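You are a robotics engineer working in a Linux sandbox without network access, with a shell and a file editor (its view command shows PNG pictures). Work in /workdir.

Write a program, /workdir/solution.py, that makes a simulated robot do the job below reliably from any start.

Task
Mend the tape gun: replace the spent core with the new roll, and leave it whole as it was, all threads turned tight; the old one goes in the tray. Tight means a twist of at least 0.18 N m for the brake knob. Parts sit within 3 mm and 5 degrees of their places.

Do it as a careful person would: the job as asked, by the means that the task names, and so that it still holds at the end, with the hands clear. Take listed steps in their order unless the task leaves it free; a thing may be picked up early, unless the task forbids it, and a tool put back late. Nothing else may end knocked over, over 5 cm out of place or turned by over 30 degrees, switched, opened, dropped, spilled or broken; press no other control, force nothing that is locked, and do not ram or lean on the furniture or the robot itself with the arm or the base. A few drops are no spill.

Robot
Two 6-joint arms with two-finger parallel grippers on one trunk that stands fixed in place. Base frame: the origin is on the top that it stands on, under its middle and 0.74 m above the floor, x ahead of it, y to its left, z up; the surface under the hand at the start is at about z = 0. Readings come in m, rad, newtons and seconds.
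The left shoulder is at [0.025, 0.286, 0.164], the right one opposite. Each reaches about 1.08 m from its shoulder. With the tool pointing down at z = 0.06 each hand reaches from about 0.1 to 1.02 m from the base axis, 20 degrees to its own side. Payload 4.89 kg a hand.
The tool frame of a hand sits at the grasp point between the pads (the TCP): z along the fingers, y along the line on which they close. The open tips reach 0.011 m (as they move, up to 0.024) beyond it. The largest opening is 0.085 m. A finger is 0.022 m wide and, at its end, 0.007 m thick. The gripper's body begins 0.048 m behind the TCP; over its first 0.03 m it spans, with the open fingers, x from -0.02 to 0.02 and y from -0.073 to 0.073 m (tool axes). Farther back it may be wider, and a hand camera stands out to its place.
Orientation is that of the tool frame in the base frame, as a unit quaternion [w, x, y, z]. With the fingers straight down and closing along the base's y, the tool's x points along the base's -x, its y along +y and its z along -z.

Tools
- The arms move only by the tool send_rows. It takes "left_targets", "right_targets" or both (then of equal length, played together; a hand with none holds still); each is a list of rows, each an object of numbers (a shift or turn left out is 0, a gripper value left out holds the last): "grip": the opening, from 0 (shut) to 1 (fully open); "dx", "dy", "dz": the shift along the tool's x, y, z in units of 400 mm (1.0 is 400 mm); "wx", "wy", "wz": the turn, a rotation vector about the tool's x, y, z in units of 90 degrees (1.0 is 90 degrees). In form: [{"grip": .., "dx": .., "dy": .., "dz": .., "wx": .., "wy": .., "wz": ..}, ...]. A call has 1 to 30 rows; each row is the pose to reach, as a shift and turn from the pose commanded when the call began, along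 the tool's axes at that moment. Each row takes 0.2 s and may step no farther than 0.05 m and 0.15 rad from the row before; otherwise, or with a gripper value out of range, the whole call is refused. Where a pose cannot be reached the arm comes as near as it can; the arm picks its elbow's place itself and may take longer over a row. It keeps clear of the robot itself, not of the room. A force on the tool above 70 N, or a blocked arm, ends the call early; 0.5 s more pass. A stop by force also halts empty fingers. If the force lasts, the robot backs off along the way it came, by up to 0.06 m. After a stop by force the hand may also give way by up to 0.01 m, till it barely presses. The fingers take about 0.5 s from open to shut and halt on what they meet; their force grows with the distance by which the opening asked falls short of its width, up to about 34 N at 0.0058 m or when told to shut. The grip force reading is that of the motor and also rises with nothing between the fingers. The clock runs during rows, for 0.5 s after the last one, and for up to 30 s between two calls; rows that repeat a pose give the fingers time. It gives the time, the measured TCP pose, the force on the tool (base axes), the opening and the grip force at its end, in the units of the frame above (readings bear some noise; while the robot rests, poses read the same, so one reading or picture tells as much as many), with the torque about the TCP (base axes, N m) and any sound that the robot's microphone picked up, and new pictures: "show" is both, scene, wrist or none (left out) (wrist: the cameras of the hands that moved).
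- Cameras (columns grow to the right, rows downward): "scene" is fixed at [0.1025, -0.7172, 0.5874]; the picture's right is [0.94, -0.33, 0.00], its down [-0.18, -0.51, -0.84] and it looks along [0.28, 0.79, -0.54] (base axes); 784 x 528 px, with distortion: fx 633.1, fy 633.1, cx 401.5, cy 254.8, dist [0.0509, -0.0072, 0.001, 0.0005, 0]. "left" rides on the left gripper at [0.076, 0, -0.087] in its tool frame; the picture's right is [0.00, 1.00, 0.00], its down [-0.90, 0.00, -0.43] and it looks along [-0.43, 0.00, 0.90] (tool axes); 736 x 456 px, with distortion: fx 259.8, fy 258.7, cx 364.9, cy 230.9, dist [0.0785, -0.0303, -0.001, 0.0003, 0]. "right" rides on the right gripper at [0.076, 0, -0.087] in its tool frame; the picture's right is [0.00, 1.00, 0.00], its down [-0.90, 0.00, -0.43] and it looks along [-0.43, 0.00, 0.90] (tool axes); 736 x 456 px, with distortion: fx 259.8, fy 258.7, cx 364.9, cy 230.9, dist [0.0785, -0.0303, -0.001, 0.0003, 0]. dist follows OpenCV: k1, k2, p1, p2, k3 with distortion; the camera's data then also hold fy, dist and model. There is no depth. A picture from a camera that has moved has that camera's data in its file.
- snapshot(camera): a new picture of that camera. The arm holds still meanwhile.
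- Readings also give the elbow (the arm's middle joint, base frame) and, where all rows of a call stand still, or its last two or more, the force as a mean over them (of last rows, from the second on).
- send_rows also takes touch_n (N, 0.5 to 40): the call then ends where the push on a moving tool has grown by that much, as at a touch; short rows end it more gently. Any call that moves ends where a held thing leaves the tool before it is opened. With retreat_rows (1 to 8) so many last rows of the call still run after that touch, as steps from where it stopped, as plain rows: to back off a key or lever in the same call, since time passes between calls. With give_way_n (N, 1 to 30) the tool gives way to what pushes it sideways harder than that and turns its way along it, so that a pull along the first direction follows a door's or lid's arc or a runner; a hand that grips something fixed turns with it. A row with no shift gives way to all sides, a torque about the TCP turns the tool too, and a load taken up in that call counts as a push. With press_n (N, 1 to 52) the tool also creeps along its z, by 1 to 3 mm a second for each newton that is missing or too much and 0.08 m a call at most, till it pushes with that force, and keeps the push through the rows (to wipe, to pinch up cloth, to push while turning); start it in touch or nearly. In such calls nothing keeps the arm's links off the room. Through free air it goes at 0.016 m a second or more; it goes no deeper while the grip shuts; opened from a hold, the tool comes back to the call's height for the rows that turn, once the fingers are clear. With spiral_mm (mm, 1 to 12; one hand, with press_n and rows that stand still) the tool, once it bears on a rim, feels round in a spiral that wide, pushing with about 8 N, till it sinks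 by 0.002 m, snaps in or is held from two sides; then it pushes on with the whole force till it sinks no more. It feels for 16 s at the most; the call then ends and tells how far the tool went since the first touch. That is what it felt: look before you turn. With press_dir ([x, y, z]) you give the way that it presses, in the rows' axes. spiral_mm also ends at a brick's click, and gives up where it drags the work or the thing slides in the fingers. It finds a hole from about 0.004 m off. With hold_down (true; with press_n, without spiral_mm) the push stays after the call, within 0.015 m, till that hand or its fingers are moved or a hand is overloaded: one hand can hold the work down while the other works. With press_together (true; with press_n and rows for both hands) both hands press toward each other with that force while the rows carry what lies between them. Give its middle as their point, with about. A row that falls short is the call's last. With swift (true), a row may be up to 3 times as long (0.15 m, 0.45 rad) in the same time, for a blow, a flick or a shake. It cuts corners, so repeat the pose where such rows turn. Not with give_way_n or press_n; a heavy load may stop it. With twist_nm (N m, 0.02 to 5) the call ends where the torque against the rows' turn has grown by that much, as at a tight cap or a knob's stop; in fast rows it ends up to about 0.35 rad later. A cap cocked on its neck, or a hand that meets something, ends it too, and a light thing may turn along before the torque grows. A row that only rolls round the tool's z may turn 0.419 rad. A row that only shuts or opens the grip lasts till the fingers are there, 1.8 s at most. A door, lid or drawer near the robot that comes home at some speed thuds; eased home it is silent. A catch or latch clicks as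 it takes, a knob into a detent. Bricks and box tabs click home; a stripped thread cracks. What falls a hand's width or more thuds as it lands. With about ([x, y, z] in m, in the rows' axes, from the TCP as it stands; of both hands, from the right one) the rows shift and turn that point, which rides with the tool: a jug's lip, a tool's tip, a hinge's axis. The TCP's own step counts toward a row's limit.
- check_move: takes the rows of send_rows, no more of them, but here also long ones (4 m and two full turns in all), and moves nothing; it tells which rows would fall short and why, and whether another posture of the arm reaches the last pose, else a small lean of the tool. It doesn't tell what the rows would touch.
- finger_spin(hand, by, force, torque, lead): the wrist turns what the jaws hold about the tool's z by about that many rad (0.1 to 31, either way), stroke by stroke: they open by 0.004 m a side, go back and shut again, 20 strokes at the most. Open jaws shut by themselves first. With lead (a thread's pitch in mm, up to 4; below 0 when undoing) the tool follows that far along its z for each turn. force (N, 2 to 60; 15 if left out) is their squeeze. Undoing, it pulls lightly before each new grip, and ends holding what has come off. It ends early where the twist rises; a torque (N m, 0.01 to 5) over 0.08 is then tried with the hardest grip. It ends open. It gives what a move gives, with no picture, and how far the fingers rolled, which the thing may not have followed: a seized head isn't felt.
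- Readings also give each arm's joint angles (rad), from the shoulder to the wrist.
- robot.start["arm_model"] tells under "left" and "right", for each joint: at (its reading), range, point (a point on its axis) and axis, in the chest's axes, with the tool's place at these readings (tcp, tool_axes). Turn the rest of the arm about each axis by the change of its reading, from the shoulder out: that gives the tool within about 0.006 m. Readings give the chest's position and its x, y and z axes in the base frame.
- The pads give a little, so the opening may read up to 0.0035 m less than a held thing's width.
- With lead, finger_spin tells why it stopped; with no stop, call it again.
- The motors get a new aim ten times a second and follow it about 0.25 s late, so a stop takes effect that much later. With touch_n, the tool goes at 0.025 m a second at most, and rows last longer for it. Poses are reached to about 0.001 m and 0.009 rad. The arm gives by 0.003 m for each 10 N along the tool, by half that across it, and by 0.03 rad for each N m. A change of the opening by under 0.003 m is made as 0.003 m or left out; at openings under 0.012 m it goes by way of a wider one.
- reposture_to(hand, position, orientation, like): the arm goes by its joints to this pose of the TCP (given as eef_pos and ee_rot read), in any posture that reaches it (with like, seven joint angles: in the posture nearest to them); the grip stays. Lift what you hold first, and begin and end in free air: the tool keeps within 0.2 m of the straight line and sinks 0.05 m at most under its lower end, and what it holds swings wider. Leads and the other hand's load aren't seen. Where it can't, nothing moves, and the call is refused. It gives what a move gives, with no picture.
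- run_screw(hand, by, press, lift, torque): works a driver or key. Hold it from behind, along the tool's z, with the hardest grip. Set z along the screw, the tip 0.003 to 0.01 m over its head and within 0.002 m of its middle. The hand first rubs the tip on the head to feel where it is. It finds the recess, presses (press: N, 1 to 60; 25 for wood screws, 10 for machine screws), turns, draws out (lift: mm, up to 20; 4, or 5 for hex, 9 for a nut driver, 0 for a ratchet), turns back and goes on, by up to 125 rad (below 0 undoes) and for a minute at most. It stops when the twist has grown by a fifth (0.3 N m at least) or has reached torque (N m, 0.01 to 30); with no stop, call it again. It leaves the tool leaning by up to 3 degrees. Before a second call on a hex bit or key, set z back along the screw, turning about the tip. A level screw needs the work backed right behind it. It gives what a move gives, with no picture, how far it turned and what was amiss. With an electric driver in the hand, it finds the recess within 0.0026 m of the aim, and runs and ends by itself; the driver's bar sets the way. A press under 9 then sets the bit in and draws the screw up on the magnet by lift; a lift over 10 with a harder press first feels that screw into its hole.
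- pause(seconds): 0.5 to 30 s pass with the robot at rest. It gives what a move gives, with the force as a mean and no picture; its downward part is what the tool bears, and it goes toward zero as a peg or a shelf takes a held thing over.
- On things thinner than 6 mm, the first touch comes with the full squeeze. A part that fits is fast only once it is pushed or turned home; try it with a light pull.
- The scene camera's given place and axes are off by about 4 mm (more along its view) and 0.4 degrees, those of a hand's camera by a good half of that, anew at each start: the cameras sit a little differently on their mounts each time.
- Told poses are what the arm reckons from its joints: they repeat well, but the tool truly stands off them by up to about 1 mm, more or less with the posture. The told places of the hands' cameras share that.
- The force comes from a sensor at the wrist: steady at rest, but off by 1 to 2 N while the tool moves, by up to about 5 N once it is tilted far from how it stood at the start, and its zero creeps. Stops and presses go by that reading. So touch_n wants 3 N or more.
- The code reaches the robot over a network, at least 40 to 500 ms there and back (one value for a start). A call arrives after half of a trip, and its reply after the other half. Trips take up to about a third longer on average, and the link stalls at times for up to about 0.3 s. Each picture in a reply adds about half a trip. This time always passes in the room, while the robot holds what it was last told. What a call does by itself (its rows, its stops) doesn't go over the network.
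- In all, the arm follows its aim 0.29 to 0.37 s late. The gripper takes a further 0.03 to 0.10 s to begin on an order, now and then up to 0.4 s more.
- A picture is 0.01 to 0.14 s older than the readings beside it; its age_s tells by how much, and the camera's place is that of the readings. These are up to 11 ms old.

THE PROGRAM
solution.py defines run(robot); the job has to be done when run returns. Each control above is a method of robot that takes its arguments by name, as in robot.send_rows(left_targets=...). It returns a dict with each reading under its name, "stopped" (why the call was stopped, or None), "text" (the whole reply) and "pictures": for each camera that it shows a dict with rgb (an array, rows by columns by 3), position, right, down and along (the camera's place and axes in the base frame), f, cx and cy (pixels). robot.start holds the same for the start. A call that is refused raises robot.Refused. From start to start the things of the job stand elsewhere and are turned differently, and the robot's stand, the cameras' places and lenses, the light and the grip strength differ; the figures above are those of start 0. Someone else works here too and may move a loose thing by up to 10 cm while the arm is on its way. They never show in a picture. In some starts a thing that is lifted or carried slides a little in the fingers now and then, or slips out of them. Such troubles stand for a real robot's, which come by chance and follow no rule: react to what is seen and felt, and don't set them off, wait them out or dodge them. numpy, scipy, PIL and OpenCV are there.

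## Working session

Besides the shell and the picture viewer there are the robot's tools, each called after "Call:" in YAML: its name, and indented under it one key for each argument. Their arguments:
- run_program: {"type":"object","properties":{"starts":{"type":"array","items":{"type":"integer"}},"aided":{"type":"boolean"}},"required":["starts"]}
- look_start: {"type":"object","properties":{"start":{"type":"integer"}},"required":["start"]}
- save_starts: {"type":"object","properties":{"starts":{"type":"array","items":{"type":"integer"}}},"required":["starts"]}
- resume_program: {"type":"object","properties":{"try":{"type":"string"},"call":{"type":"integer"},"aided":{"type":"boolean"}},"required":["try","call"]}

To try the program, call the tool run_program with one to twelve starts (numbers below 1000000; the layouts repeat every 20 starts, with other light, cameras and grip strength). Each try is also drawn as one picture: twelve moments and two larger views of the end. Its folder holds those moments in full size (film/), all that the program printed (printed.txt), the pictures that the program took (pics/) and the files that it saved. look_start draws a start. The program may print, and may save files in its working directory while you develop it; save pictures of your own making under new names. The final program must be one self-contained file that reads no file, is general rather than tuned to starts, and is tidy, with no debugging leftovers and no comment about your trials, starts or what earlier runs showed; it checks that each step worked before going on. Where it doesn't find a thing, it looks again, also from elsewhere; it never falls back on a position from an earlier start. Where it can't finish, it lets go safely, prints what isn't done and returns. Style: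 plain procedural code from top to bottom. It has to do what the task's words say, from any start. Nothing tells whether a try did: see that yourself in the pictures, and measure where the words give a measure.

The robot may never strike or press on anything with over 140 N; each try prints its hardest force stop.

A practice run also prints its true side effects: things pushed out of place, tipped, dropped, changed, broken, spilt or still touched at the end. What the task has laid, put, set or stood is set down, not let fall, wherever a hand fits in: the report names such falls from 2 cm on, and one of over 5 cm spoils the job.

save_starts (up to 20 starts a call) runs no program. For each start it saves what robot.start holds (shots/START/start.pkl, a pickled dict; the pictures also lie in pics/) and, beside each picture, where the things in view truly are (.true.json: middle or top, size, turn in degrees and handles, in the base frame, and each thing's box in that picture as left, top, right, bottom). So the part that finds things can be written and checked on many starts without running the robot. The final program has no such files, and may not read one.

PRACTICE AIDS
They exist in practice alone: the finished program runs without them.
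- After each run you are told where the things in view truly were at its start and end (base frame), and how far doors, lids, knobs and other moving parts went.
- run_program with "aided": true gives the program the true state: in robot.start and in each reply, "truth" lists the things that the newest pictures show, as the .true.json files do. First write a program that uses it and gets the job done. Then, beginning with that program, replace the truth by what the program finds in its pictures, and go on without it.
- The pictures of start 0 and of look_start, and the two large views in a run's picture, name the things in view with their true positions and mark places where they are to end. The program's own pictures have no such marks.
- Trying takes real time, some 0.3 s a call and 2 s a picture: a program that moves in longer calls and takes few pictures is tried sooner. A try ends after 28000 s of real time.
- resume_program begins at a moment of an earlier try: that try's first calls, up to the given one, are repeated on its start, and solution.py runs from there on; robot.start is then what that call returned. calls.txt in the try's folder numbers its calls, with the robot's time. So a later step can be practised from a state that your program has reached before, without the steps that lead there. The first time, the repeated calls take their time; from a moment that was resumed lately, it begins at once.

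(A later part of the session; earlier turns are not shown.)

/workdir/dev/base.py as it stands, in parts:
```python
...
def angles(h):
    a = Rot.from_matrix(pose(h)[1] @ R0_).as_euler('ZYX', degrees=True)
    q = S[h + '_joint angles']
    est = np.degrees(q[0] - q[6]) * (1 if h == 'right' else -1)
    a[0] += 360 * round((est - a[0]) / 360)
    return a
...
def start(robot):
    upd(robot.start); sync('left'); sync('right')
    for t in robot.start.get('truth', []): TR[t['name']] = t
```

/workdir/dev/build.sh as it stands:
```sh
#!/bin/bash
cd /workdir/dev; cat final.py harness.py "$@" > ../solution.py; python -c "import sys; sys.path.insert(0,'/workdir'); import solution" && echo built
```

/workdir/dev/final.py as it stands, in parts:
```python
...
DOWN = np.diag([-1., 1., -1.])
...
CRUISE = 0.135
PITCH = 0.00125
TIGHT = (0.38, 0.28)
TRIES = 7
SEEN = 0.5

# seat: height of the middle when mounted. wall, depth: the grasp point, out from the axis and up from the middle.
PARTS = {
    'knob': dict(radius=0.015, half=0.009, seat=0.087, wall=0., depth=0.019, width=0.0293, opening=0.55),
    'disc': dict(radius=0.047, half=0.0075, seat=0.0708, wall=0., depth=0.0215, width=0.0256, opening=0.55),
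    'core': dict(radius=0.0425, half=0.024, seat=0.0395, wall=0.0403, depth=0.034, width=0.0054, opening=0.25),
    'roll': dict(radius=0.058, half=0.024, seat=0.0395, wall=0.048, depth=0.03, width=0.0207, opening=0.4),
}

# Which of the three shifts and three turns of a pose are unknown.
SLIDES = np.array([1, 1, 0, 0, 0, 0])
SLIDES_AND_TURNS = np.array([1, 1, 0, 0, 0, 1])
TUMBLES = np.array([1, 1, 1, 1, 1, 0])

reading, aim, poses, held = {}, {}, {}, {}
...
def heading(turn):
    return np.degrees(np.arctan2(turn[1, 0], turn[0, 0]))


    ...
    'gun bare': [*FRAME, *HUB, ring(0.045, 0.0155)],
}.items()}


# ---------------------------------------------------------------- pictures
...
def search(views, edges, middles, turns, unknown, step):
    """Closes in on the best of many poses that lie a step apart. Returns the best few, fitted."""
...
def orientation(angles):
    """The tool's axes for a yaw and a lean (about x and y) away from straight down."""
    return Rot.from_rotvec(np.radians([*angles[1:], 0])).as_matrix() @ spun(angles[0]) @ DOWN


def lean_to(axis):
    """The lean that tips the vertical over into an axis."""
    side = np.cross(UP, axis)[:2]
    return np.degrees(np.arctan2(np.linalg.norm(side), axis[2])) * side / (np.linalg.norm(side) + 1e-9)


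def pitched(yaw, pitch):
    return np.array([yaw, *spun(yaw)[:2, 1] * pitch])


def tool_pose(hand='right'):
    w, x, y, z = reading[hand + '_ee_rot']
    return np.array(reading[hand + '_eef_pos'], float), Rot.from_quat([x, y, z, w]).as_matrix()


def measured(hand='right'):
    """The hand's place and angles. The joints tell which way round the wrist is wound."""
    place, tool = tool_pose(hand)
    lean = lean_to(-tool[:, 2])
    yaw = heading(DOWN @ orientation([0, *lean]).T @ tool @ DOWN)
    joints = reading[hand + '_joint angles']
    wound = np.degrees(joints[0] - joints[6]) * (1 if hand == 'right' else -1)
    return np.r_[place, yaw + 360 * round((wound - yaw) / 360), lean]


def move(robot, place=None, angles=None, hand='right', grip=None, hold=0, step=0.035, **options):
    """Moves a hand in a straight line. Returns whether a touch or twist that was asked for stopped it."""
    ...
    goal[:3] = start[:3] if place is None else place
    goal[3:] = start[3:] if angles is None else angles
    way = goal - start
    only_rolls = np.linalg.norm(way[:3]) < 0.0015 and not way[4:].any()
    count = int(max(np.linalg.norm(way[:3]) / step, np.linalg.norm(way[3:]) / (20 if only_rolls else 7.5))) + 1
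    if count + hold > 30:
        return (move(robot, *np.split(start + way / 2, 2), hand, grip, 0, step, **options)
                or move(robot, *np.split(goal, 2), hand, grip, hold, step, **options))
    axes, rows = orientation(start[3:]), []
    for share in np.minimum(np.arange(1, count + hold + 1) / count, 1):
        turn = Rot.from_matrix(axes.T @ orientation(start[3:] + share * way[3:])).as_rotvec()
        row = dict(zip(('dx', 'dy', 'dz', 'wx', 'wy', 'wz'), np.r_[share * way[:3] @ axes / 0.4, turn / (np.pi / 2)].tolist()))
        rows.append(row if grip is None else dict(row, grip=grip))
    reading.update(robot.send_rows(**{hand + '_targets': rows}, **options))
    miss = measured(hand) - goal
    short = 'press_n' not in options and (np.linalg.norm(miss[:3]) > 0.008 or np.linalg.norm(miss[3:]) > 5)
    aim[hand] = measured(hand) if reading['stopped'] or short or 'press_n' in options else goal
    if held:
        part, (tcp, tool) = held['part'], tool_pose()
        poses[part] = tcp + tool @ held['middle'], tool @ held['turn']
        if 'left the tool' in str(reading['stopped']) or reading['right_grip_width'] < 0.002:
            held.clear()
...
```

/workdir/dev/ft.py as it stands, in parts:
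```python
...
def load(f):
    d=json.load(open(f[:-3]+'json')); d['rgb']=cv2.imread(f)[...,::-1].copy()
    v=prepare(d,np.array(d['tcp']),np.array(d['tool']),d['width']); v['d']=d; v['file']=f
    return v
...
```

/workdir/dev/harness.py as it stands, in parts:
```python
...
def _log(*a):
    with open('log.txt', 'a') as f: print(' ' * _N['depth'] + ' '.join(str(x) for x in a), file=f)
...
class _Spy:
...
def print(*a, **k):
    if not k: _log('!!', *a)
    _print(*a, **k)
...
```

```bash
cd /workdir; grep -n -B22 -A16 "has_slid() True" runs/014_start108/log.txt | cut -c1-180; grep -h -B1 "has_slid()" runs/014_*/log.txt runs/012_*/log.txt | grep -v "^--" | paste - - | sed -E 's/ += search\(\) //; s/ += has_slid\(\)//; s/[0-9.]+cpu//' | sort | cut -c1-170
```

```text
243-  . #187 snap v037
244-  = near() roll [274.6 -207.1 32.4] h-0.1 t0.6 q0.84 
245-  = measure(roll) [274.4 -207.4 33.0] h-0.0 t0.0 q0.85 TRUE [274 -207 33] y-21 t0 
246- . #188 325s r [410.1 -28.2 135.2] [79.9 0.0 0.2] F[-0.7 -0.6 -1.5] T[0.08 -0.10 0.01] w68.3  
247- . #189 snap v038
248- . #190 327s r [410.1 -28.5 135.2] [-0.1 0.1 -0.0] F[-0.3 0.3 -1.2] T[-0.05 -0.05 -0.01] w68.3  
249- . #191 snap v039
250- = search() gun bare [409.9 -28.3 -0.0] h81.7 t0.0 q0.64 TRUE [336 21 50] y82 t0 
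251- > pick(roll)
252-  . #192 331s r [321.3 -214.0 134.9] [81.6 -0.2 -0.1] F[-0.4 0.9 -1.5] T[-0.11 -0.06 -0.02] w34.3  
253-  . #193 332s r [322.0 -213.9 98.1] [81.5 -0.2 -0.1] F[-1.0 0.3 -0.4] T[-0.04 -0.14 0.00] w34.3  
254-  . #194 snap v040
255-  = near() roll [274.5 -207.2 33.0] h-0.0 t0.0 q0.84 
256-  . #195 334s r [322.0 -213.9 98.1] [81.5 -0.2 -0.1] F[-0.6 0.5 -0.7] T[-0.07 -0.08 0.01] w34.3  
257-  . #196 336s r [322.0 -214.3 63.0] [81.5 -0.2 -0.1] F[-0.6 0.3 -0.1] T[-0.04 -0.09 0.00] w34.3 {'touch_n': 5} 
258-  . #197 337s r [321.9 -214.3 63.1] [81.5 -0.2 -0.1] F[-1.3 -0.3 -0.6] T[0.08 -0.19 0.03] w20.7  
259- > slip_on(roll)
260-  . #198 339s r [321.5 -214.1 158.6] [81.5 0.1 -0.2] F[-0.5 0.0 -3.2] T[-0.01 -0.18 -0.01] w20.7  
261-  . #199 342s r [457.2 -34.8 157.6] [81.5 0.1 -0.2] F[-1.0 -0.4 -3.4] T[0.04 -0.27 -0.01] w20.4  
262-  . #200 343s r [456.8 -35.2 125.5] [81.5 0.1 -0.2] F[-0.2 -0.4 -2.9] T[0.04 -0.16 0.02] w20.4  
263-  . #201 snap v041
264-  = search() roll [410.7 -28.5 89.4] h81.5 t0.7 q0.78 TRUE [411 -29 89] y-18 t1 
265:  = has_slid() True expected [409.5 -28.1 95.3] h-0.2 t0.3 
266-  . #202 344s r [457.1 -35.6 163.6] [81.5 0.1 -0.2] F[0.0 -0.2 -3.9] T[0.00 -0.11 -0.01] w20.4  
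267-  . #203 346s r [456.7 -35.3 163.8] [81.5 0.6 -0.2] F[-0.2 -0.5 -3.0] T[0.05 -0.14 0.00] w20.4  
268-  . #204 347s r [456.5 -35.0 131.9] [81.5 0.6 -0.2] F[-0.2 0.4 -2.7] T[-0.07 -0.16 0.01] w20.4  
269-  . #205 348s r [456.5 -35.0 132.0] [81.5 0.6 -0.2] F[0.0 0.6 -2.6] T[-0.09 -0.12 0.01] w20.4  
270-  . #206 349s r [456.1 -35.9 131.1] [82.0 1.0 0.1] F[-0.2 0.6 -2.8] T[-0.10 -0.14 0.01] w20.4  
271-  . #207 352s r [455.8 -35.3 78.2] [82.0 1.0 0.1] F[-0.7 0.0 -2.6] T[0.00 -0.23 -0.01] w20.4 {'touch_n': 5} stopped in row 2 (right hand): TOUCH; the commanded pose now lies on
272-  . #208 354s r [455.8 -35.3 78.2] [82.0 1.0 0.1] F[-1.0 -0.7 -0.9] T[0.09 -0.15 0.02] w32.3  
273-  . #209 355s r [455.6 -35.5 113.5] [82.0 1.0 0.1] F[-1.1 -0.2 -1.1] T[0.01 -0.14 -0.02] w32.3  
274- . #210 356s r [455.9 -35.3 135.0] [82.0 0.9 0.0] F[-0.7 -0.7 -0.8] T[0.10 -0.09 -0.01] w32.3  
275- . #211 357s r [409.9 -28.3 134.9] [79.9 0.1 -0.2] F[-0.6 -0.2 -0.9] T[0.05 -0.10 0.00] w68.3  
276- . #212 snap v042
277- . #213 359s r [410.1 -28.4 134.7] [-0.2 -0.1 -0.1] F[-0.4 -0.2 -0.7] T[0.04 -0.07 0.02] w68.3  
278- . #214 snap v043
279- = search() gun with core [410.1 -28.8 -0.0] h81.5 t0.0 q0.77 TRUE [336 21 50] y81 t0 
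280- = near() roll [409.4 -29.0 42.4] h82.0 t0.3 q0.75 
281- = measure(roll) [410.0 -28.7 39.5] h0.0 t0.0 q0.89 TRUE [409 -29 40] y-17 t0 
disc [405.3 21.3 106.9] h79.9 t0.2 q0.77 TRUE [406 21 107] y81 t0 	 False expected [406.2 21.1 106.9] h-0.3 t0.1 
disc [405.5 23.3 107.0] h81.1 t0.2 q0.75 TRUE [406 22 107] y81 t0 	 False expected [406.6 23.6 106.5] h0.0 t0.2 
disc [406.5 20.9 108.6] h81.1 t0.2 q0.72 TRUE [407 20 108] y81 t0 	 False expected [407.4 21.1 108.4] h0.0 t0.1 
disc [408.5 21.3 107.3] h81.2 t1.3 q0.75 TRUE [409 21 108] y81 t0 	 False expected [408.7 22.1 107.7] h0.1 t0.2 
disc [409.4 -77.1 107.5] h82.1 t0.4 q0.74 TRUE [409 -77 107] y94 t0 	 False expected [409.7 -76.8 107.2] h0.0 t0.2 
disc [409.5 20.8 107.4] h81.8 t0.3 q0.79 TRUE [409 21 108] y82 t0 	 False expected [409.0 20.5 107.6] h0.3 t0.2 
disc [409.9 21.4 108.2] h81.8 t0.3 q0.82 TRUE [410 21 108] y81 t0 	 False expected [409.8 21.2 107.8] h-0.1 t0.2 
disc [410.1 -29.5 109.5] h81.2 t0.1 q0.80 TRUE [409 -30 109] y81 t0 	 False expected [409.5 -29.0 108.2] h-0.3 t0.1 
disc [410.4 20.5 108.5] h81.0 t0.2 q0.73 TRUE [410 20 108] y81 t0 	 False expected [410.0 20.4 107.8] h-0.1 t0.1 
disc [410.7 22.3 108.1] h82.3 t0.1 q0.74 TRUE [411 22 108] y96 t0 	 False expected [410.7 22.4 107.7] h-0.0 t0.3 
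disc [411.8 -28.2 108.1] h81.5 t0.3 q0.78 TRUE [411 -28 108] y81 t0 	 False expected [411.2 -27.7 107.7] h-0.3 t0.3 
disc [412.9 21.6 108.7] h82.8 t0.2 q0.76 TRUE [412 22 108] y81 t0 	 False expected [412.9 22.1 108.4] h-0.1 t0.2 
knob [404.1 19.3 105.3] h-177.2 t6.1 q0.78 TRUE [405 20 106] y-58 t0 	 False expected [405.2 19.9 106.0] h103.5 t0.3 
knob [406.8 22.4 106.4] h-177.0 t7.1 q0.77 TRUE [407 22 107] y-66 t1 	 False expected [406.2 22.5 106.2] h82.3 t0.3 
knob [408.0 22.3 109.0] h-177.0 t4.5 q0.72 TRUE [406 22 106] y105 t1 	 False expected [407.0 22.3 106.3] h100.9 t0.2 
knob [410.1 22.1 111.5] h-177.3 t5.3 q0.75 TRUE [407 22 107] y23 t1 	 True expected [407.0 22.2 106.0] h101.2 t0.5 
knob [410.4 19.7 105.5] h-177.0 t7.3 q0.78 TRUE [410 20 106] y-60 t1 	 False expected [410.2 20.3 106.1] h101.8 t0.4 
knob [410.9 21.9 106.2] h-177.1 t6.1 q0.80 TRUE [410 23 106] y22 t0 	 False expected [409.8 22.6 105.8] h101.7 t0.2 
knob [410.9 22.9 110.5] h-177.0 t6.0 q0.63 TRUE [408 22 106] y-59 t0 	 True expected [407.3 22.7 105.7] h101.9 t0.3 
knob [411.4 21.0 105.4] h-177.1 t6.1 q0.64 TRUE [411 22 106] y-60 t0 	 False expected [411.0 22.0 105.9] h100.9 t0.3 
knob [412.3 16.7 109.8] h-177.1 t6.8 q0.80 TRUE [409 17 106] y-55 t1 	 False expected [408.8 16.4 106.3] h105.9 t0.2 
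knob [412.4 21.0 108.7] h-176.9 t5.6 q0.81 TRUE [410 21 106] y-58 t0 	 False expected [410.4 21.4 106.1] h101.9 t0.0 
knob [412.5 -78.3 108.6] h-177.0 t2.9 q0.70 TRUE [412 -78 107] y-59 t1 	 False expected [411.4 -77.5 105.9] h101.0 t0.5 
knob [413.0 -28.8 107.6] h-177.0 t3.9 q0.74 TRUE [411 -29 106] y-61 t2 	 False expected [411.3 -28.3 105.5] h101.2 t0.2 
knob [413.7 21.3 110.4] h-177.0 t6.2 q0.82 TRUE [410 21 106] y-59 t0 	 True expected [410.1 21.3 105.4] h101.9 t0.4 
knob [415.5 -27.6 108.6] h-177.1 t3.5 q0.85 TRUE [414 -28 107] y-69 t1 	 False expected [413.6 -27.9 106.4] h100.4 t0.4 
knob [419.0 19.6 106.4] h-177.2 t6.2 q0.70 TRUE [418 20 106] y154 t1 	 False expected [418.8 20.1 106.0] h104.6 t0.2 
roll [404.4 23.2 96.3] h71.6 t0.5 q0.81 TRUE [405 23 96] y14 t0 	 False expected [405.1 22.6 96.1] h-9.5 t0.4 
roll [405.8 20.3 95.8] h80.5 t0.2 q0.81 TRUE [407 20 96] y-19 t0 	 False expected [405.6 20.2 95.3] h-0.1 t0.2 
roll [407.1 21.4 95.1] h81.2 t0.7 q0.78 TRUE [407 21 95] y121 t0 	 False expected [406.8 21.2 95.1] h0.2 t0.2 
roll [407.8 21.6 93.7] h91.5 t0.5 q0.70 TRUE [409 22 94] y-99 t0 	 False expected [407.7 22.0 93.8] h10.0 t0.4 
roll [408.8 -78.2 94.7] h81.8 t0.7 q0.72 TRUE [409 -78 96] y-22 t0 	 False expected [408.9 -78.4 95.6] h0.3 t0.3 
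roll [408.9 20.5 94.3] h71.2 t0.6 q0.82 TRUE [409 20 95] y-90 t0 	 False expected [408.1 20.5 94.8] h-9.9 t0.2 
roll [410.4 -27.8 94.6] h91.9 t0.8 q0.76 TRUE [410 -28 95] y115 t0 	 False expected [409.5 -28.2 94.5] h10.3 t0.3 
roll [410.5 21.4 95.9] h82.0 t0.6 q0.73 TRUE [410 22 96] y-142 t0 	 False expected [409.4 21.8 95.7] h-0.1 t0.2 
roll [410.6 20.9 94.5] h81.8 t0.5 q0.82 TRUE [410 21 95] y-176 t0 	 False expected [409.7 20.9 94.8] h0.1 t0.3 
roll [410.7 -28.5 89.4] h81.5 t0.7 q0.78 TRUE [411 -29 89] y-18 t1 	 True expected [409.5 -28.1 95.3] h-0.2 t0.3 
roll [410.7 19.4 94.7] h81.2 t0.4 q0.79 TRUE [411 20 94] y-43 t0 	 False expected [410.2 19.4 94.4] h-0.1 t0.2 
roll [411.8 20.7 95.2] h82.8 t0.5 q0.73 TRUE [411 21 95] y-144 t0 	 False expected [411.2 21.1 94.8] h0.1 t0.3 
```

```bash
cd /workdir; python - <<'E'
import pickle
s=pickle.load(open('shots/0/start.pkl','rb'))
for j in s['arm_model']['right']['joints'] if 'joints' in s['arm_model']['right'] else [s['arm_model']['right']]: print(j)
E
grep -rn "check_move" dev/*.py | head; grep -rh -A3 -i "check_move" runs/*/calls.txt | head -20
```

```text
{'at': [0.08517, -0.0829, 0.0, 1.60535, 1.52071, 1.5708, 0.08378], 'range': [[-2.96706, 2.96706], [-1.65806, 1.95477], [0.0, 0.0], [0.03491, 2.86234], [-1.15192, 4.76475], [-2.96706, 2.96706], [-3.05433, 3.05433]], 'point': [[0.06, -0.42, 0.0], [0.0483, -0.2825, 0.0], [0.0483, -0.2825, 0.0], [0.0243, -0.416, 0.4236], [0.4144, -0.3827, 0.4425], [0.4036, -0.2562, 0.4425], [0.5031, -0.2477, 0.3424]], 'axis': [[0.0, 0.0, 1.0], [-0.0851, 0.9964, 0.0], [0.0, 0.0, 0.0], [-0.0851, 0.9964, 0.0], [0.0851, -0.9964, 0.0], [-0.9964, -0.0851, 0.0017], [-0.0017, -0.0001, -1.0]], 'slides': [False, False, False, False, False, False, False], 'tcp': [0.5029, -0.2477, 0.2003], 'tool_axes':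 [[-1.0, -0.0014, 0.0017], [-0.0014, 1.0, -0.0001], [-0.0017, -0.0001, -1.0]]}
dev/harness.py:19:            if name == 'check_move': return r
```

```bash
cd /workdir; cp dev/final.py dev/final_v1.py; python - <<'E'
import re
s=open('dev/final.py').read()
def rep(a,b,n=1):
    global s
    assert s.count(a)==n,(s.count(a),a)
    s=s.replace(a,b)
def func(name,new):
    global s
    m=re.search(r'^def '+name+r'\(.*?(?=^def |^# -----|\Z)',s,re.S|re.M)
    assert m,name
    s=s[:m.start()]+(new.strip('\n')+'\n\n\n' if new.strip() else '')+s[m.end():]

rep('''# seat: height of the middle when mounted. wall, depth: the grasp point, out from the axis and up from the middle.
PARTS = {
    'knob': dict(radius=0.015, half=0.009, seat=0.087, wall=0., depth=0.019, width=0.0293, opening=0.55),
    'disc': dict(radius=0.047, half=0.0075, seat=0.0708, wall=0., depth=0.0215, width=0.0256, opening=0.55),
    'core': dict(radius=0.0425, half=0.024, seat=0.0395, wall=0.0403, depth=0.034, width=0.0054, opening=0.25),
    'roll': dict(radius=0.058, half=0.024, seat=0.0395, wall=0.048, depth=0.03, width=0.0207, opening=0.4),
}
''','''# seat: height of the middle when mounted. wall, depth: the grasp point, out from the axis and up from the middle.
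# aslant: the tool's x and z of the middle when the hand takes the part at SLANT to its axis.
PARTS = {
    'knob': dict(radius=0.015, half=0.009, seat=0.087, wall=0., depth=0.019, aslant=(-0.0054, 0.0192),
                 width=0.0293, opening=0.55),
    'disc': dict(radius=0.047, half=0.0075, seat=0.0708, wall=0., depth=0.0215, aslant=(-0.0089, 0.0212),
                 width=0.0256, opening=0.55),
    'core': dict(radius=0.0425, half=0.024, seat=0.0395, wall=0.0403, depth=0.034, aslant=(-0.0225, 0.0238),
                 width=0.0054, opening=0.25),
    'roll': dict(radius=0.058, half=0.024, seat=0.0395, wall=0.048, depth=0.03, aslant=(-0.0205, 0.0226),
                 width=0.0207, opening=0.4),
}
''')
rep("PITCH = 0.00125\n","PITCH = 0.00125\nSLANT = 60\n")
rep("""}.items()}
""","""}.items()}
LOOKS = {'gun': ['gun with knob', 'gun with disc', 'gun with core', 'gun bare'], 'tray': ['tray']}
""")

func('measured','''
def angles_of(tool, middle=35):
    """The yaw, within half a turn of a middle value, and the lean that give the tool's axes."""
    lean = lean_to(-tool[:, 2])
    yaw = heading(DOWN @ orientation([0, *lean]).T @ tool @ DOWN)
    return np.array([yaw + 360 * round((middle - yaw) / 360), *lean])


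def measured(hand='right'):
    """The hand's place and angles. The joints tell which way round the wrist is wound."""
    place, tool = tool_pose(hand)
    joints = reading[hand + '_joint angles']
    return np.r_[place, angles_of(tool, np.degrees(joints[0] - joints[6]) * (1 if hand == 'right' else -1))]


def rows_between(start, goal, shares):
    """The rows for so many shares of the way from one pose of a hand to another."""
    axes, way, rows = orientation(start[3:]), goal - start, []
    for share in shares:
        turn = Rot.from_matrix(axes.T @ orientation(start[3:] + share * way[3:])).as_rotvec()
        rows.append(dict(zip(('dx', 'dy', 'dz', 'wx', 'wy', 'wz'), [*share * way[:3] @ axes / 0.4, *turn / (np.pi / 2)])))
    return rows
''')
rep('''    axes, rows = orientation(start[3:]), []
    for share in np.minimum(np.arange(1, count + hold + 1) / count, 1):
        turn = Rot.from_matrix(axes.T @ orientation(start[3:] + share * way[3:])).as_rotvec()
        row = dict(zip(('dx', 'dy', 'dz', 'wx', 'wy', 'wz'), np.r_[share * way[:3] @ axes / 0.4, turn / (np.pi / 2)].tolist()))
        rows.append(row if grip is None else dict(row, grip=grip))
''','''    rows = rows_between(start, goal, np.minimum(np.arange(1, count + hold + 1) / count, 1))
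    rows = rows if grip is None else [dict(row, grip=grip) for row in rows]
''')
rep("[*share * way[:3] @ axes / 0.4, *turn / (np.pi / 2)])))\n    return rows","shift_and_turn.tolist())))\n    return rows")
rep("        rows.append(dict(zip(('dx'","        shift_and_turn = np.r_[share * way[:3] @ axes / 0.4, turn / (np.pi / 2)]\n        rows.append(dict(zip(('dx'")
open('dev/final.py','w').write(s)
E
cat > dev/x2.py <<'E'
def _x(robot):
    reading.update(robot.start); aim.update(left=measured('left'), right=measured('right'))
    move(robot, [0.35, -0.15, 0.2], [0, 0, 0])
    first = True
    for x, y in ((0.25, -0.15), (0.35, -0.15), (0.45, -0.15), (0.25, -0.35), (0.4, -0.35), (0.3, 0.1), (0.35, 0.29)):
        for pitch in (60, -30):
            out = ''
            for yaw in range(-120, 200, 20):
                r = robot.check_move(right_targets=rows_between(aim['right'], np.r_[x, y, 0.035, pitched(yaw, pitch)], np.arange(1, 9) / 8))
                if first: _log(r); first = False
                _log('##', x, y, pitch, yaw, r['text'][:400].replace('\n', ' | '))
def run(robot): _x(_Spy(robot))
E
dev/build.sh x2.py; grep -n -m3 -A12 "> set_down" runs/014_start110/log.txt | head -30 | cut -c1-150
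```

```text
built
106: > set_down()
107-  . #88 160s r [407.9 20.3 131.4] [183.0 0.1 0.2] F[0.3 0.0 -0.9] T[-0.01 0.07 0.00] w28.9  
108-  . #89 161s r [447.5 -80.3 131.0] [163.0 -0.1 0.1] F[0.5 0.2 -0.5] T[-0.05 0.07 0.02] w28.9  
109-  . #90 163s r [447.5 -80.4 54.2] [163.1 -0.1 0.1] F[0.6 -0.3 0.2] T[0.05 0.09 0.03] w28.9  
110-  . #91 165s r [447.9 -80.0 36.3] [163.1 -0.1 0.1] F[0.3 0.4 0.9] T[0.00 0.02 0.03] w28.9 {'touch_n': 4} stopped in row 1 (right hand): TOUCH; the
111-  . #92 166s r [447.3 -80.7 36.1] [163.1 -0.1 0.1] F[0.2 0.1 0.1] T[-0.01 0.06 0.01] w40.7  
112-  . #93 167s r [447.1 -80.2 71.0] [163.1 0.0 -0.0] F[-0.1 -0.3 -0.5] T[0.04 0.02 -0.01] w40.7  
113- . #94 168s l [242.1 33.5 40.6] [11.2 2.2 -11.7] F[0.1 -0.8 1.6] T[0.10 0.08 0.01] w64.0  
114- . #95 170s l [221.8 34.1 160.5] [11.2 2.1 -11.7] F[-0.8 -0.2 0.6] T[0.01 -0.09 0.00] w64.0  
115- . #96 174s l [359.6 622.0 338.7] [0.2 -0.5 -0.0] F[0.0 -1.0 0.3] T[0.15 -0.01 -0.01] w64.0  
116- . #97 175s r [447.1 -80.6 134.6] [163.1 0.0 -0.0] F[0.6 -0.3 -0.5] T[0.04 0.10 0.01] w40.7  
117- . #98 179s r [447.6 -80.2 135.0] [79.9 0.1 0.1] F[-0.1 0.3 -0.3] T[-0.05 0.00 0.00] w68.8  
118- . #99 snap v011
--
139: > set_down()
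140-  . #112 195s r [407.9 21.9 133.3] [80.0 0.2 0.3] F[0.3 0.2 -1.2] T[-0.04 0.05 0.01] w25.9  
141-  . #113 197s r [306.8 -144.8 133.0] [80.0 0.2 0.3] F[0.2 0.5 -0.7] T[-0.05 0.06 0.00] w25.9  
142-  . #114 198s r [307.1 -144.9 56.0] [80.0 0.2 0.1] F[-0.3 0.0 0.4] T[0.00 -0.03 0.02] w25.9  
143-  . #115 200s r [307.1 -144.6 38.2] [80.0 0.2 0.3] F[0.1 0.3 1.4] T[-0.03 0.00 0.04] w25.9 {'touch_n': 4} stopped in row 1 (right hand): TOUCH; th
144-  . #116 201s r [307.0 -144.6 38.2] [80.0 0.2 0.3] F[0.1 0.3 0.6] T[-0.05 0.02 0.04] w38.1  
145-  . #117 202s r [307.1 -144.8 73.7] [80.0 0.2 0.1] F[0.0 -0.4 -0.8] T[0.05 0.01 0.00] w38.1  
146- . #118 204s r [306.7 -145.1 134.6] [80.0 0.2 0.1] F[0.0 -0.2 -0.5] T[0.04 0.01 0.01] w38.1  
147- . #119 205s r [306.3 -144.6 135.2] [80.0 -0.2 -0.3] F[0.5 -0.5 -0.5] T[0.08 0.07 0.02] w68.1  
148- . #120 snap v016
149- . #121 207s r [306.4 -144.6 135.1] [-0.1 -0.1 -0.2] F[0.5 0.4 -0.1] T[-0.08 0.07 0.00] w68.1  
150- . #122 snap v017
151- = near() disc [307.5 -145.5 16.2] h-0.1 t0.4 q0.76 
--
174: > set_down()
175-  . #138 231s r [447.4 13.9 161.2] [80.2 0.2 -0.0] F[0.1 0.2 -1.2] T[-0.03 0.03 0.01] w5.6  
```

Call:
resume_program:
  try: "014_start110"
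  call: 98
  aided: true

```text
start 110: the program ran to its end; ended at 207 s after 225 calls; force stops 0; side effects: none; picture: runs/015_start110/film.png
truly, at the start (base frame, m): new roll middle [0.407, -0.3, 0.033], turned 121.0 degrees; keeper disc middle [0.407, 0.02, 0.071], turned 80.0 degrees; brake knob middle [0.407, 0.02, 0.087], turned 80.0 degrees; spent core middle [0.407, 0.02, 0.04], turned 80.0 degrees; reload scrap top [0.352, 0.29, 0.013], turned -90.0 degrees; leaflet middle [0.603, 0.0, 0.142], turned -90.0 degrees; tray middle [0.352, 0.29, 0.024], turned -90.0 degrees; green tape gun middle [0.335, 0.071, 0.05], turned 80.0 degrees; tape gun kit board middle [0.432, 0.0, 0.005], turned -90.0 degrees
truly, at the end (base frame, m): new roll middle [0.407, -0.3, 0.033], turned 121.0 degrees; keeper disc middle [0.408, 0.021, 0.071], turned 81.0 degrees; brake knob middle [0.449, -0.08, 0.018], turned -160.0 degrees; spent core middle [0.408, 0.021, 0.04], turned 81.0 degrees; reload scrap top [0.352, 0.29, 0.013], turned -90.0 degrees; tape gun kit board middle [0.432, 0.0, 0.005], turned -90.0 degrees; green tape gun middle [0.335, 0.071, 0.05], turned 81.0 degrees; leaflet middle [0.603, 0.0, 0.142], turned -90.0 degrees
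```

```bash
cd /workdir; head -12 runs/015_start110/log.txt | cut -c1-900; grep "##" runs/015_start110/log.txt | cut -d' ' -f6- | sed -E 's/-?[0-9]+\.?[0-9]*/N/g' | sort | uniq -c | sort -rn | head -20
```

```text
. #1 182s r [350.3 -150.2 199.7] [0.2 -0.0 0.1] F[0.0 0.6 -0.1] T[-0.08 0.04 0.00] w68.8  
{'stopped': None, 'text': "right hand would fall short: row 5, 6, 7, 8 (row 5: the arm would meet the robot's body; short by 0.017 m and 0.192 rad; no clear posture reaches the last pose from here; it does with the tool turned by [0.14, 0.227, 0.454] rad about the base axes)", 'right hand would fall short': "row 5, 6, 7, 8 (row 5: the arm would meet the robot's body; short by 0.017 m and 0.192 rad; no clear posture reaches the last pose from here; it does with the tool turned by [0.14, 0.227, 0.454] rad about the base axes)", 'truth': [{'name': 'new roll', 'centre': [0.407, -0.3, 0.033], 'size': [0.116, 0.116, 0.048], 'yaw': 121.0, 'tilt': 0, 'foot_top_z': [0.009, 0.057]}, {'name': 'keeper disc', 'centre': [0.408, 0.021, 0.071], 'size': [0.094, 0.094, 0.015], 'yaw': 81.0, 'tilt': 0, 'foot_top_z': [0.064, 0.079]}, {'name': 'brake knob', 'centre': [0.449, -0.08, 0.018], 'size': [0.03, 0.02
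## 0.25 -0.15 60 -120 right hand would fall short: row 5, 6, 7, 8 (row 5: the arm would meet the robot's body; short by 0.017 m and 0.192 rad; no clear posture reaches the last pose from here; it does with the tool turned by [0.14, 0.227, 0.454] rad about the base axes)
## 0.25 -0.15 60 -100 right hand would fall short: row 6, 7, 8 (row 6: the arm would meet the robot's body; short by 0.025 m and 0.262 rad; no clear posture reaches the last pose from here; it does with the tool turned by [-0.262, 0.052, 0.0] rad about the base axes)
## 0.25 -0.15 60 -80 right hand would fall short: row 8 (row 8: the arm would meet the robot's body; short by 0.025 m and 0.227 rad; no clear posture reaches the last pose from here; it does with the tool turned by [-0.017, 0.122, 0.227] rad about the base axes)
## 0.25 -0.15 60 -60 every row is in reach
## 0.25 -0.15 60 -40 every row is in reach
## 0.25 -0.15 60 -20 every row is in reach
## 0.25 -0.15 60 0 every row is in reach
## 0.25 -0.15 60 20 every row is in reach
## 0.25 -0.15 60 40 every row is in reach
## 0.25 -0.15 60 60 every row is in reach
    167 every row is in reach
      6 right hand would fall short: row N, N, N, N (row N: the arm would meet the robot's body; short by N m and N rad; no clear posture reaches the last pose from here; it does with the tool turned by [N, N, N] rad about the base axes)
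      6 right hand would fall short: row N, N (row N: the arm would meet the robot's body; short by N m and N rad; another posture of the arm reaches the last pose)
      6 right hand would fall short: row N (row N: the arm would meet the robot's body; short by N m and N rad; no clear posture reaches the last pose from here; it does with the tool turned by [N, N, N] rad about the base axes)
      5 right hand would fall short: row N, N, N (row N: the arm would meet the robot's body; short by N m and N rad; another posture of the arm reaches the last pose)
      5 right hand would fall short: row N, N (row N: the arm would meet the robot's body; short by N m and N rad; no clear posture reaches the last pose from here; it does with the tool turned by [N, N, N] rad about the base axes)
      5 right hand would fall short: row N, N (row N: the arm would meet the other arm; short by N m and N rad; no clear posture reaches the last pose from here; it does with the tool turned by [N, N, N] rad about the base axes)
      4 right hand would fall short: row N, N, N (row N: the arm would meet the robot's body; short by N m and N rad; no clear posture reaches the last pose from here; it does with the tool turned by [N, N, N] rad about the base axes)
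      4 right hand would fall short: row N (row N: the arm would meet the other arm; short by N m and N rad; no clear posture reaches the last pose from here; it does with the tool turned by [N, N, N] rad about the base axes)
      4 right hand would fall short: row N (row N: joint N at its end (N is at the shoulder); short by N m and N rad; another posture of the arm reaches the last pose)
      3 right hand would fall short: row N, N, N (row N: the arm would meet the other arm; short by N m and N rad; no clear posture reaches the last pose from here)
      3 right hand would fall short: row N, N (row N: joint N at its end (N is at the shoulder); short by N m and N rad; no clear posture reaches the last pose from here)
      2 right hand would fall short: row N, N, N, N (row N: the arm would meet the robot's body; short by N m and N rad; no clear posture reaches the last pose from here)
      2 right hand would fall short: row N (row N: joint N at its end (N is at the shoulder); short by N m and N rad; no clear posture reaches the last pose from here; it does with the tool turned by [N, N, N] rad about the base axes)
      1 right hand would fall short: row N, N, N, N, N (row N: the arm would meet the robot's body; short by N m and N rad; no clear posture reaches the last pose from here; it does with the tool turned by [N, N, N] rad about the base axes)
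      1 right hand would fall short: row N (row N: joint N at its end (N is at the shoulder); short by N m and N rad; no clear posture reaches the last pose from here)
```

```bash
cd /workdir; python - <<'E'
import collections
T=collections.OrderedDict()
for l in open('runs/015_start110/log.txt'):
    if l.startswith('##'):
        p=l.split(); k=tuple(p[1:4]); T.setdefault(k,[]).append(' ok ' if 'every row' in l else ' bod' if 'body' in l else ' oth' if 'other arm' in l else ' j'+l.split('joint ')[1][0]+' ' if 'joint ' in l else ' ?? ')
print(' '*18,''.join(f'{y:4d}' for y in range(-120,200,20)))
for k,v in T.items(): print(f'{" ".join(k):18s}',''.join(v))
E
```

```text
                   -120-100 -80 -60 -40 -20   0  20  40  60  80 100 120 140 160 180
0.25 -0.15 60       bod bod bod ok  ok  ok  ok  ok  ok  ok  ok  ok  ok  ok  ok  bod
0.25 -0.15 -30      ok  ok  ok  ok  ok  ok  ok  bod bod bod bod ok  ok  ok  ok  ok 
0.35 -0.15 60       bod bod ok  ok  ok  ok  ok  ok  ok  ok  ok  ok  ok  ok  ok  ok 
0.35 -0.15 -30      ok  ok  ok  ok  ok  ok  ok  ok  ok  ok  ok  ok  ok  ok  ok  ok 
0.45 -0.15 60       ok  ok  ok  ok  ok  ok  ok  ok  ok  ok  ok  ok  ok  ok  ok  ok 
0.45 -0.15 -30      ok  ok  ok  ok  ok  ok  ok  ok  ok  ok  ok  ok  ok  ok  ok  ok 
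0.25 -0.35 60       bod bod bod ok  ok  ok  ok  ok  ok  ok  ok  ok  bod bod bod bod
0.25 -0.35 -30      ok  ok  bod bod bod bod bod bod bod bod bod bod ok  ok  j6  j6 
0.4 -0.35 60        bod ok  ok  ok  ok  ok  ok  ok  ok  ok  ok  ok  ok  ok  bod bod
0.4 -0.35 -30       ok  ok  ok  ok  ok  bod bod bod bod ok  ok  ok  ok  ok  ok  j6 
0.3 0.1 60          ok  ok  ok  ok  ok  ok  ok  ok  ok  ok  ok  oth oth oth ok  bod
0.3 0.1 -30         ok  ok  ok  ok  ok  ok  ok  ok  ok  ok  ok  ok  ok  ok  ok  ok 
0.35 0.29 60        j6  ok  ok  ok  ok  ok  ok  j3  j3  j3  j3  j3  oth oth oth oth
0.35 0.29 -30       j6  ok  ok  oth oth oth oth oth ok  ok  ok  ok  ok  ok  ok  ok 
```

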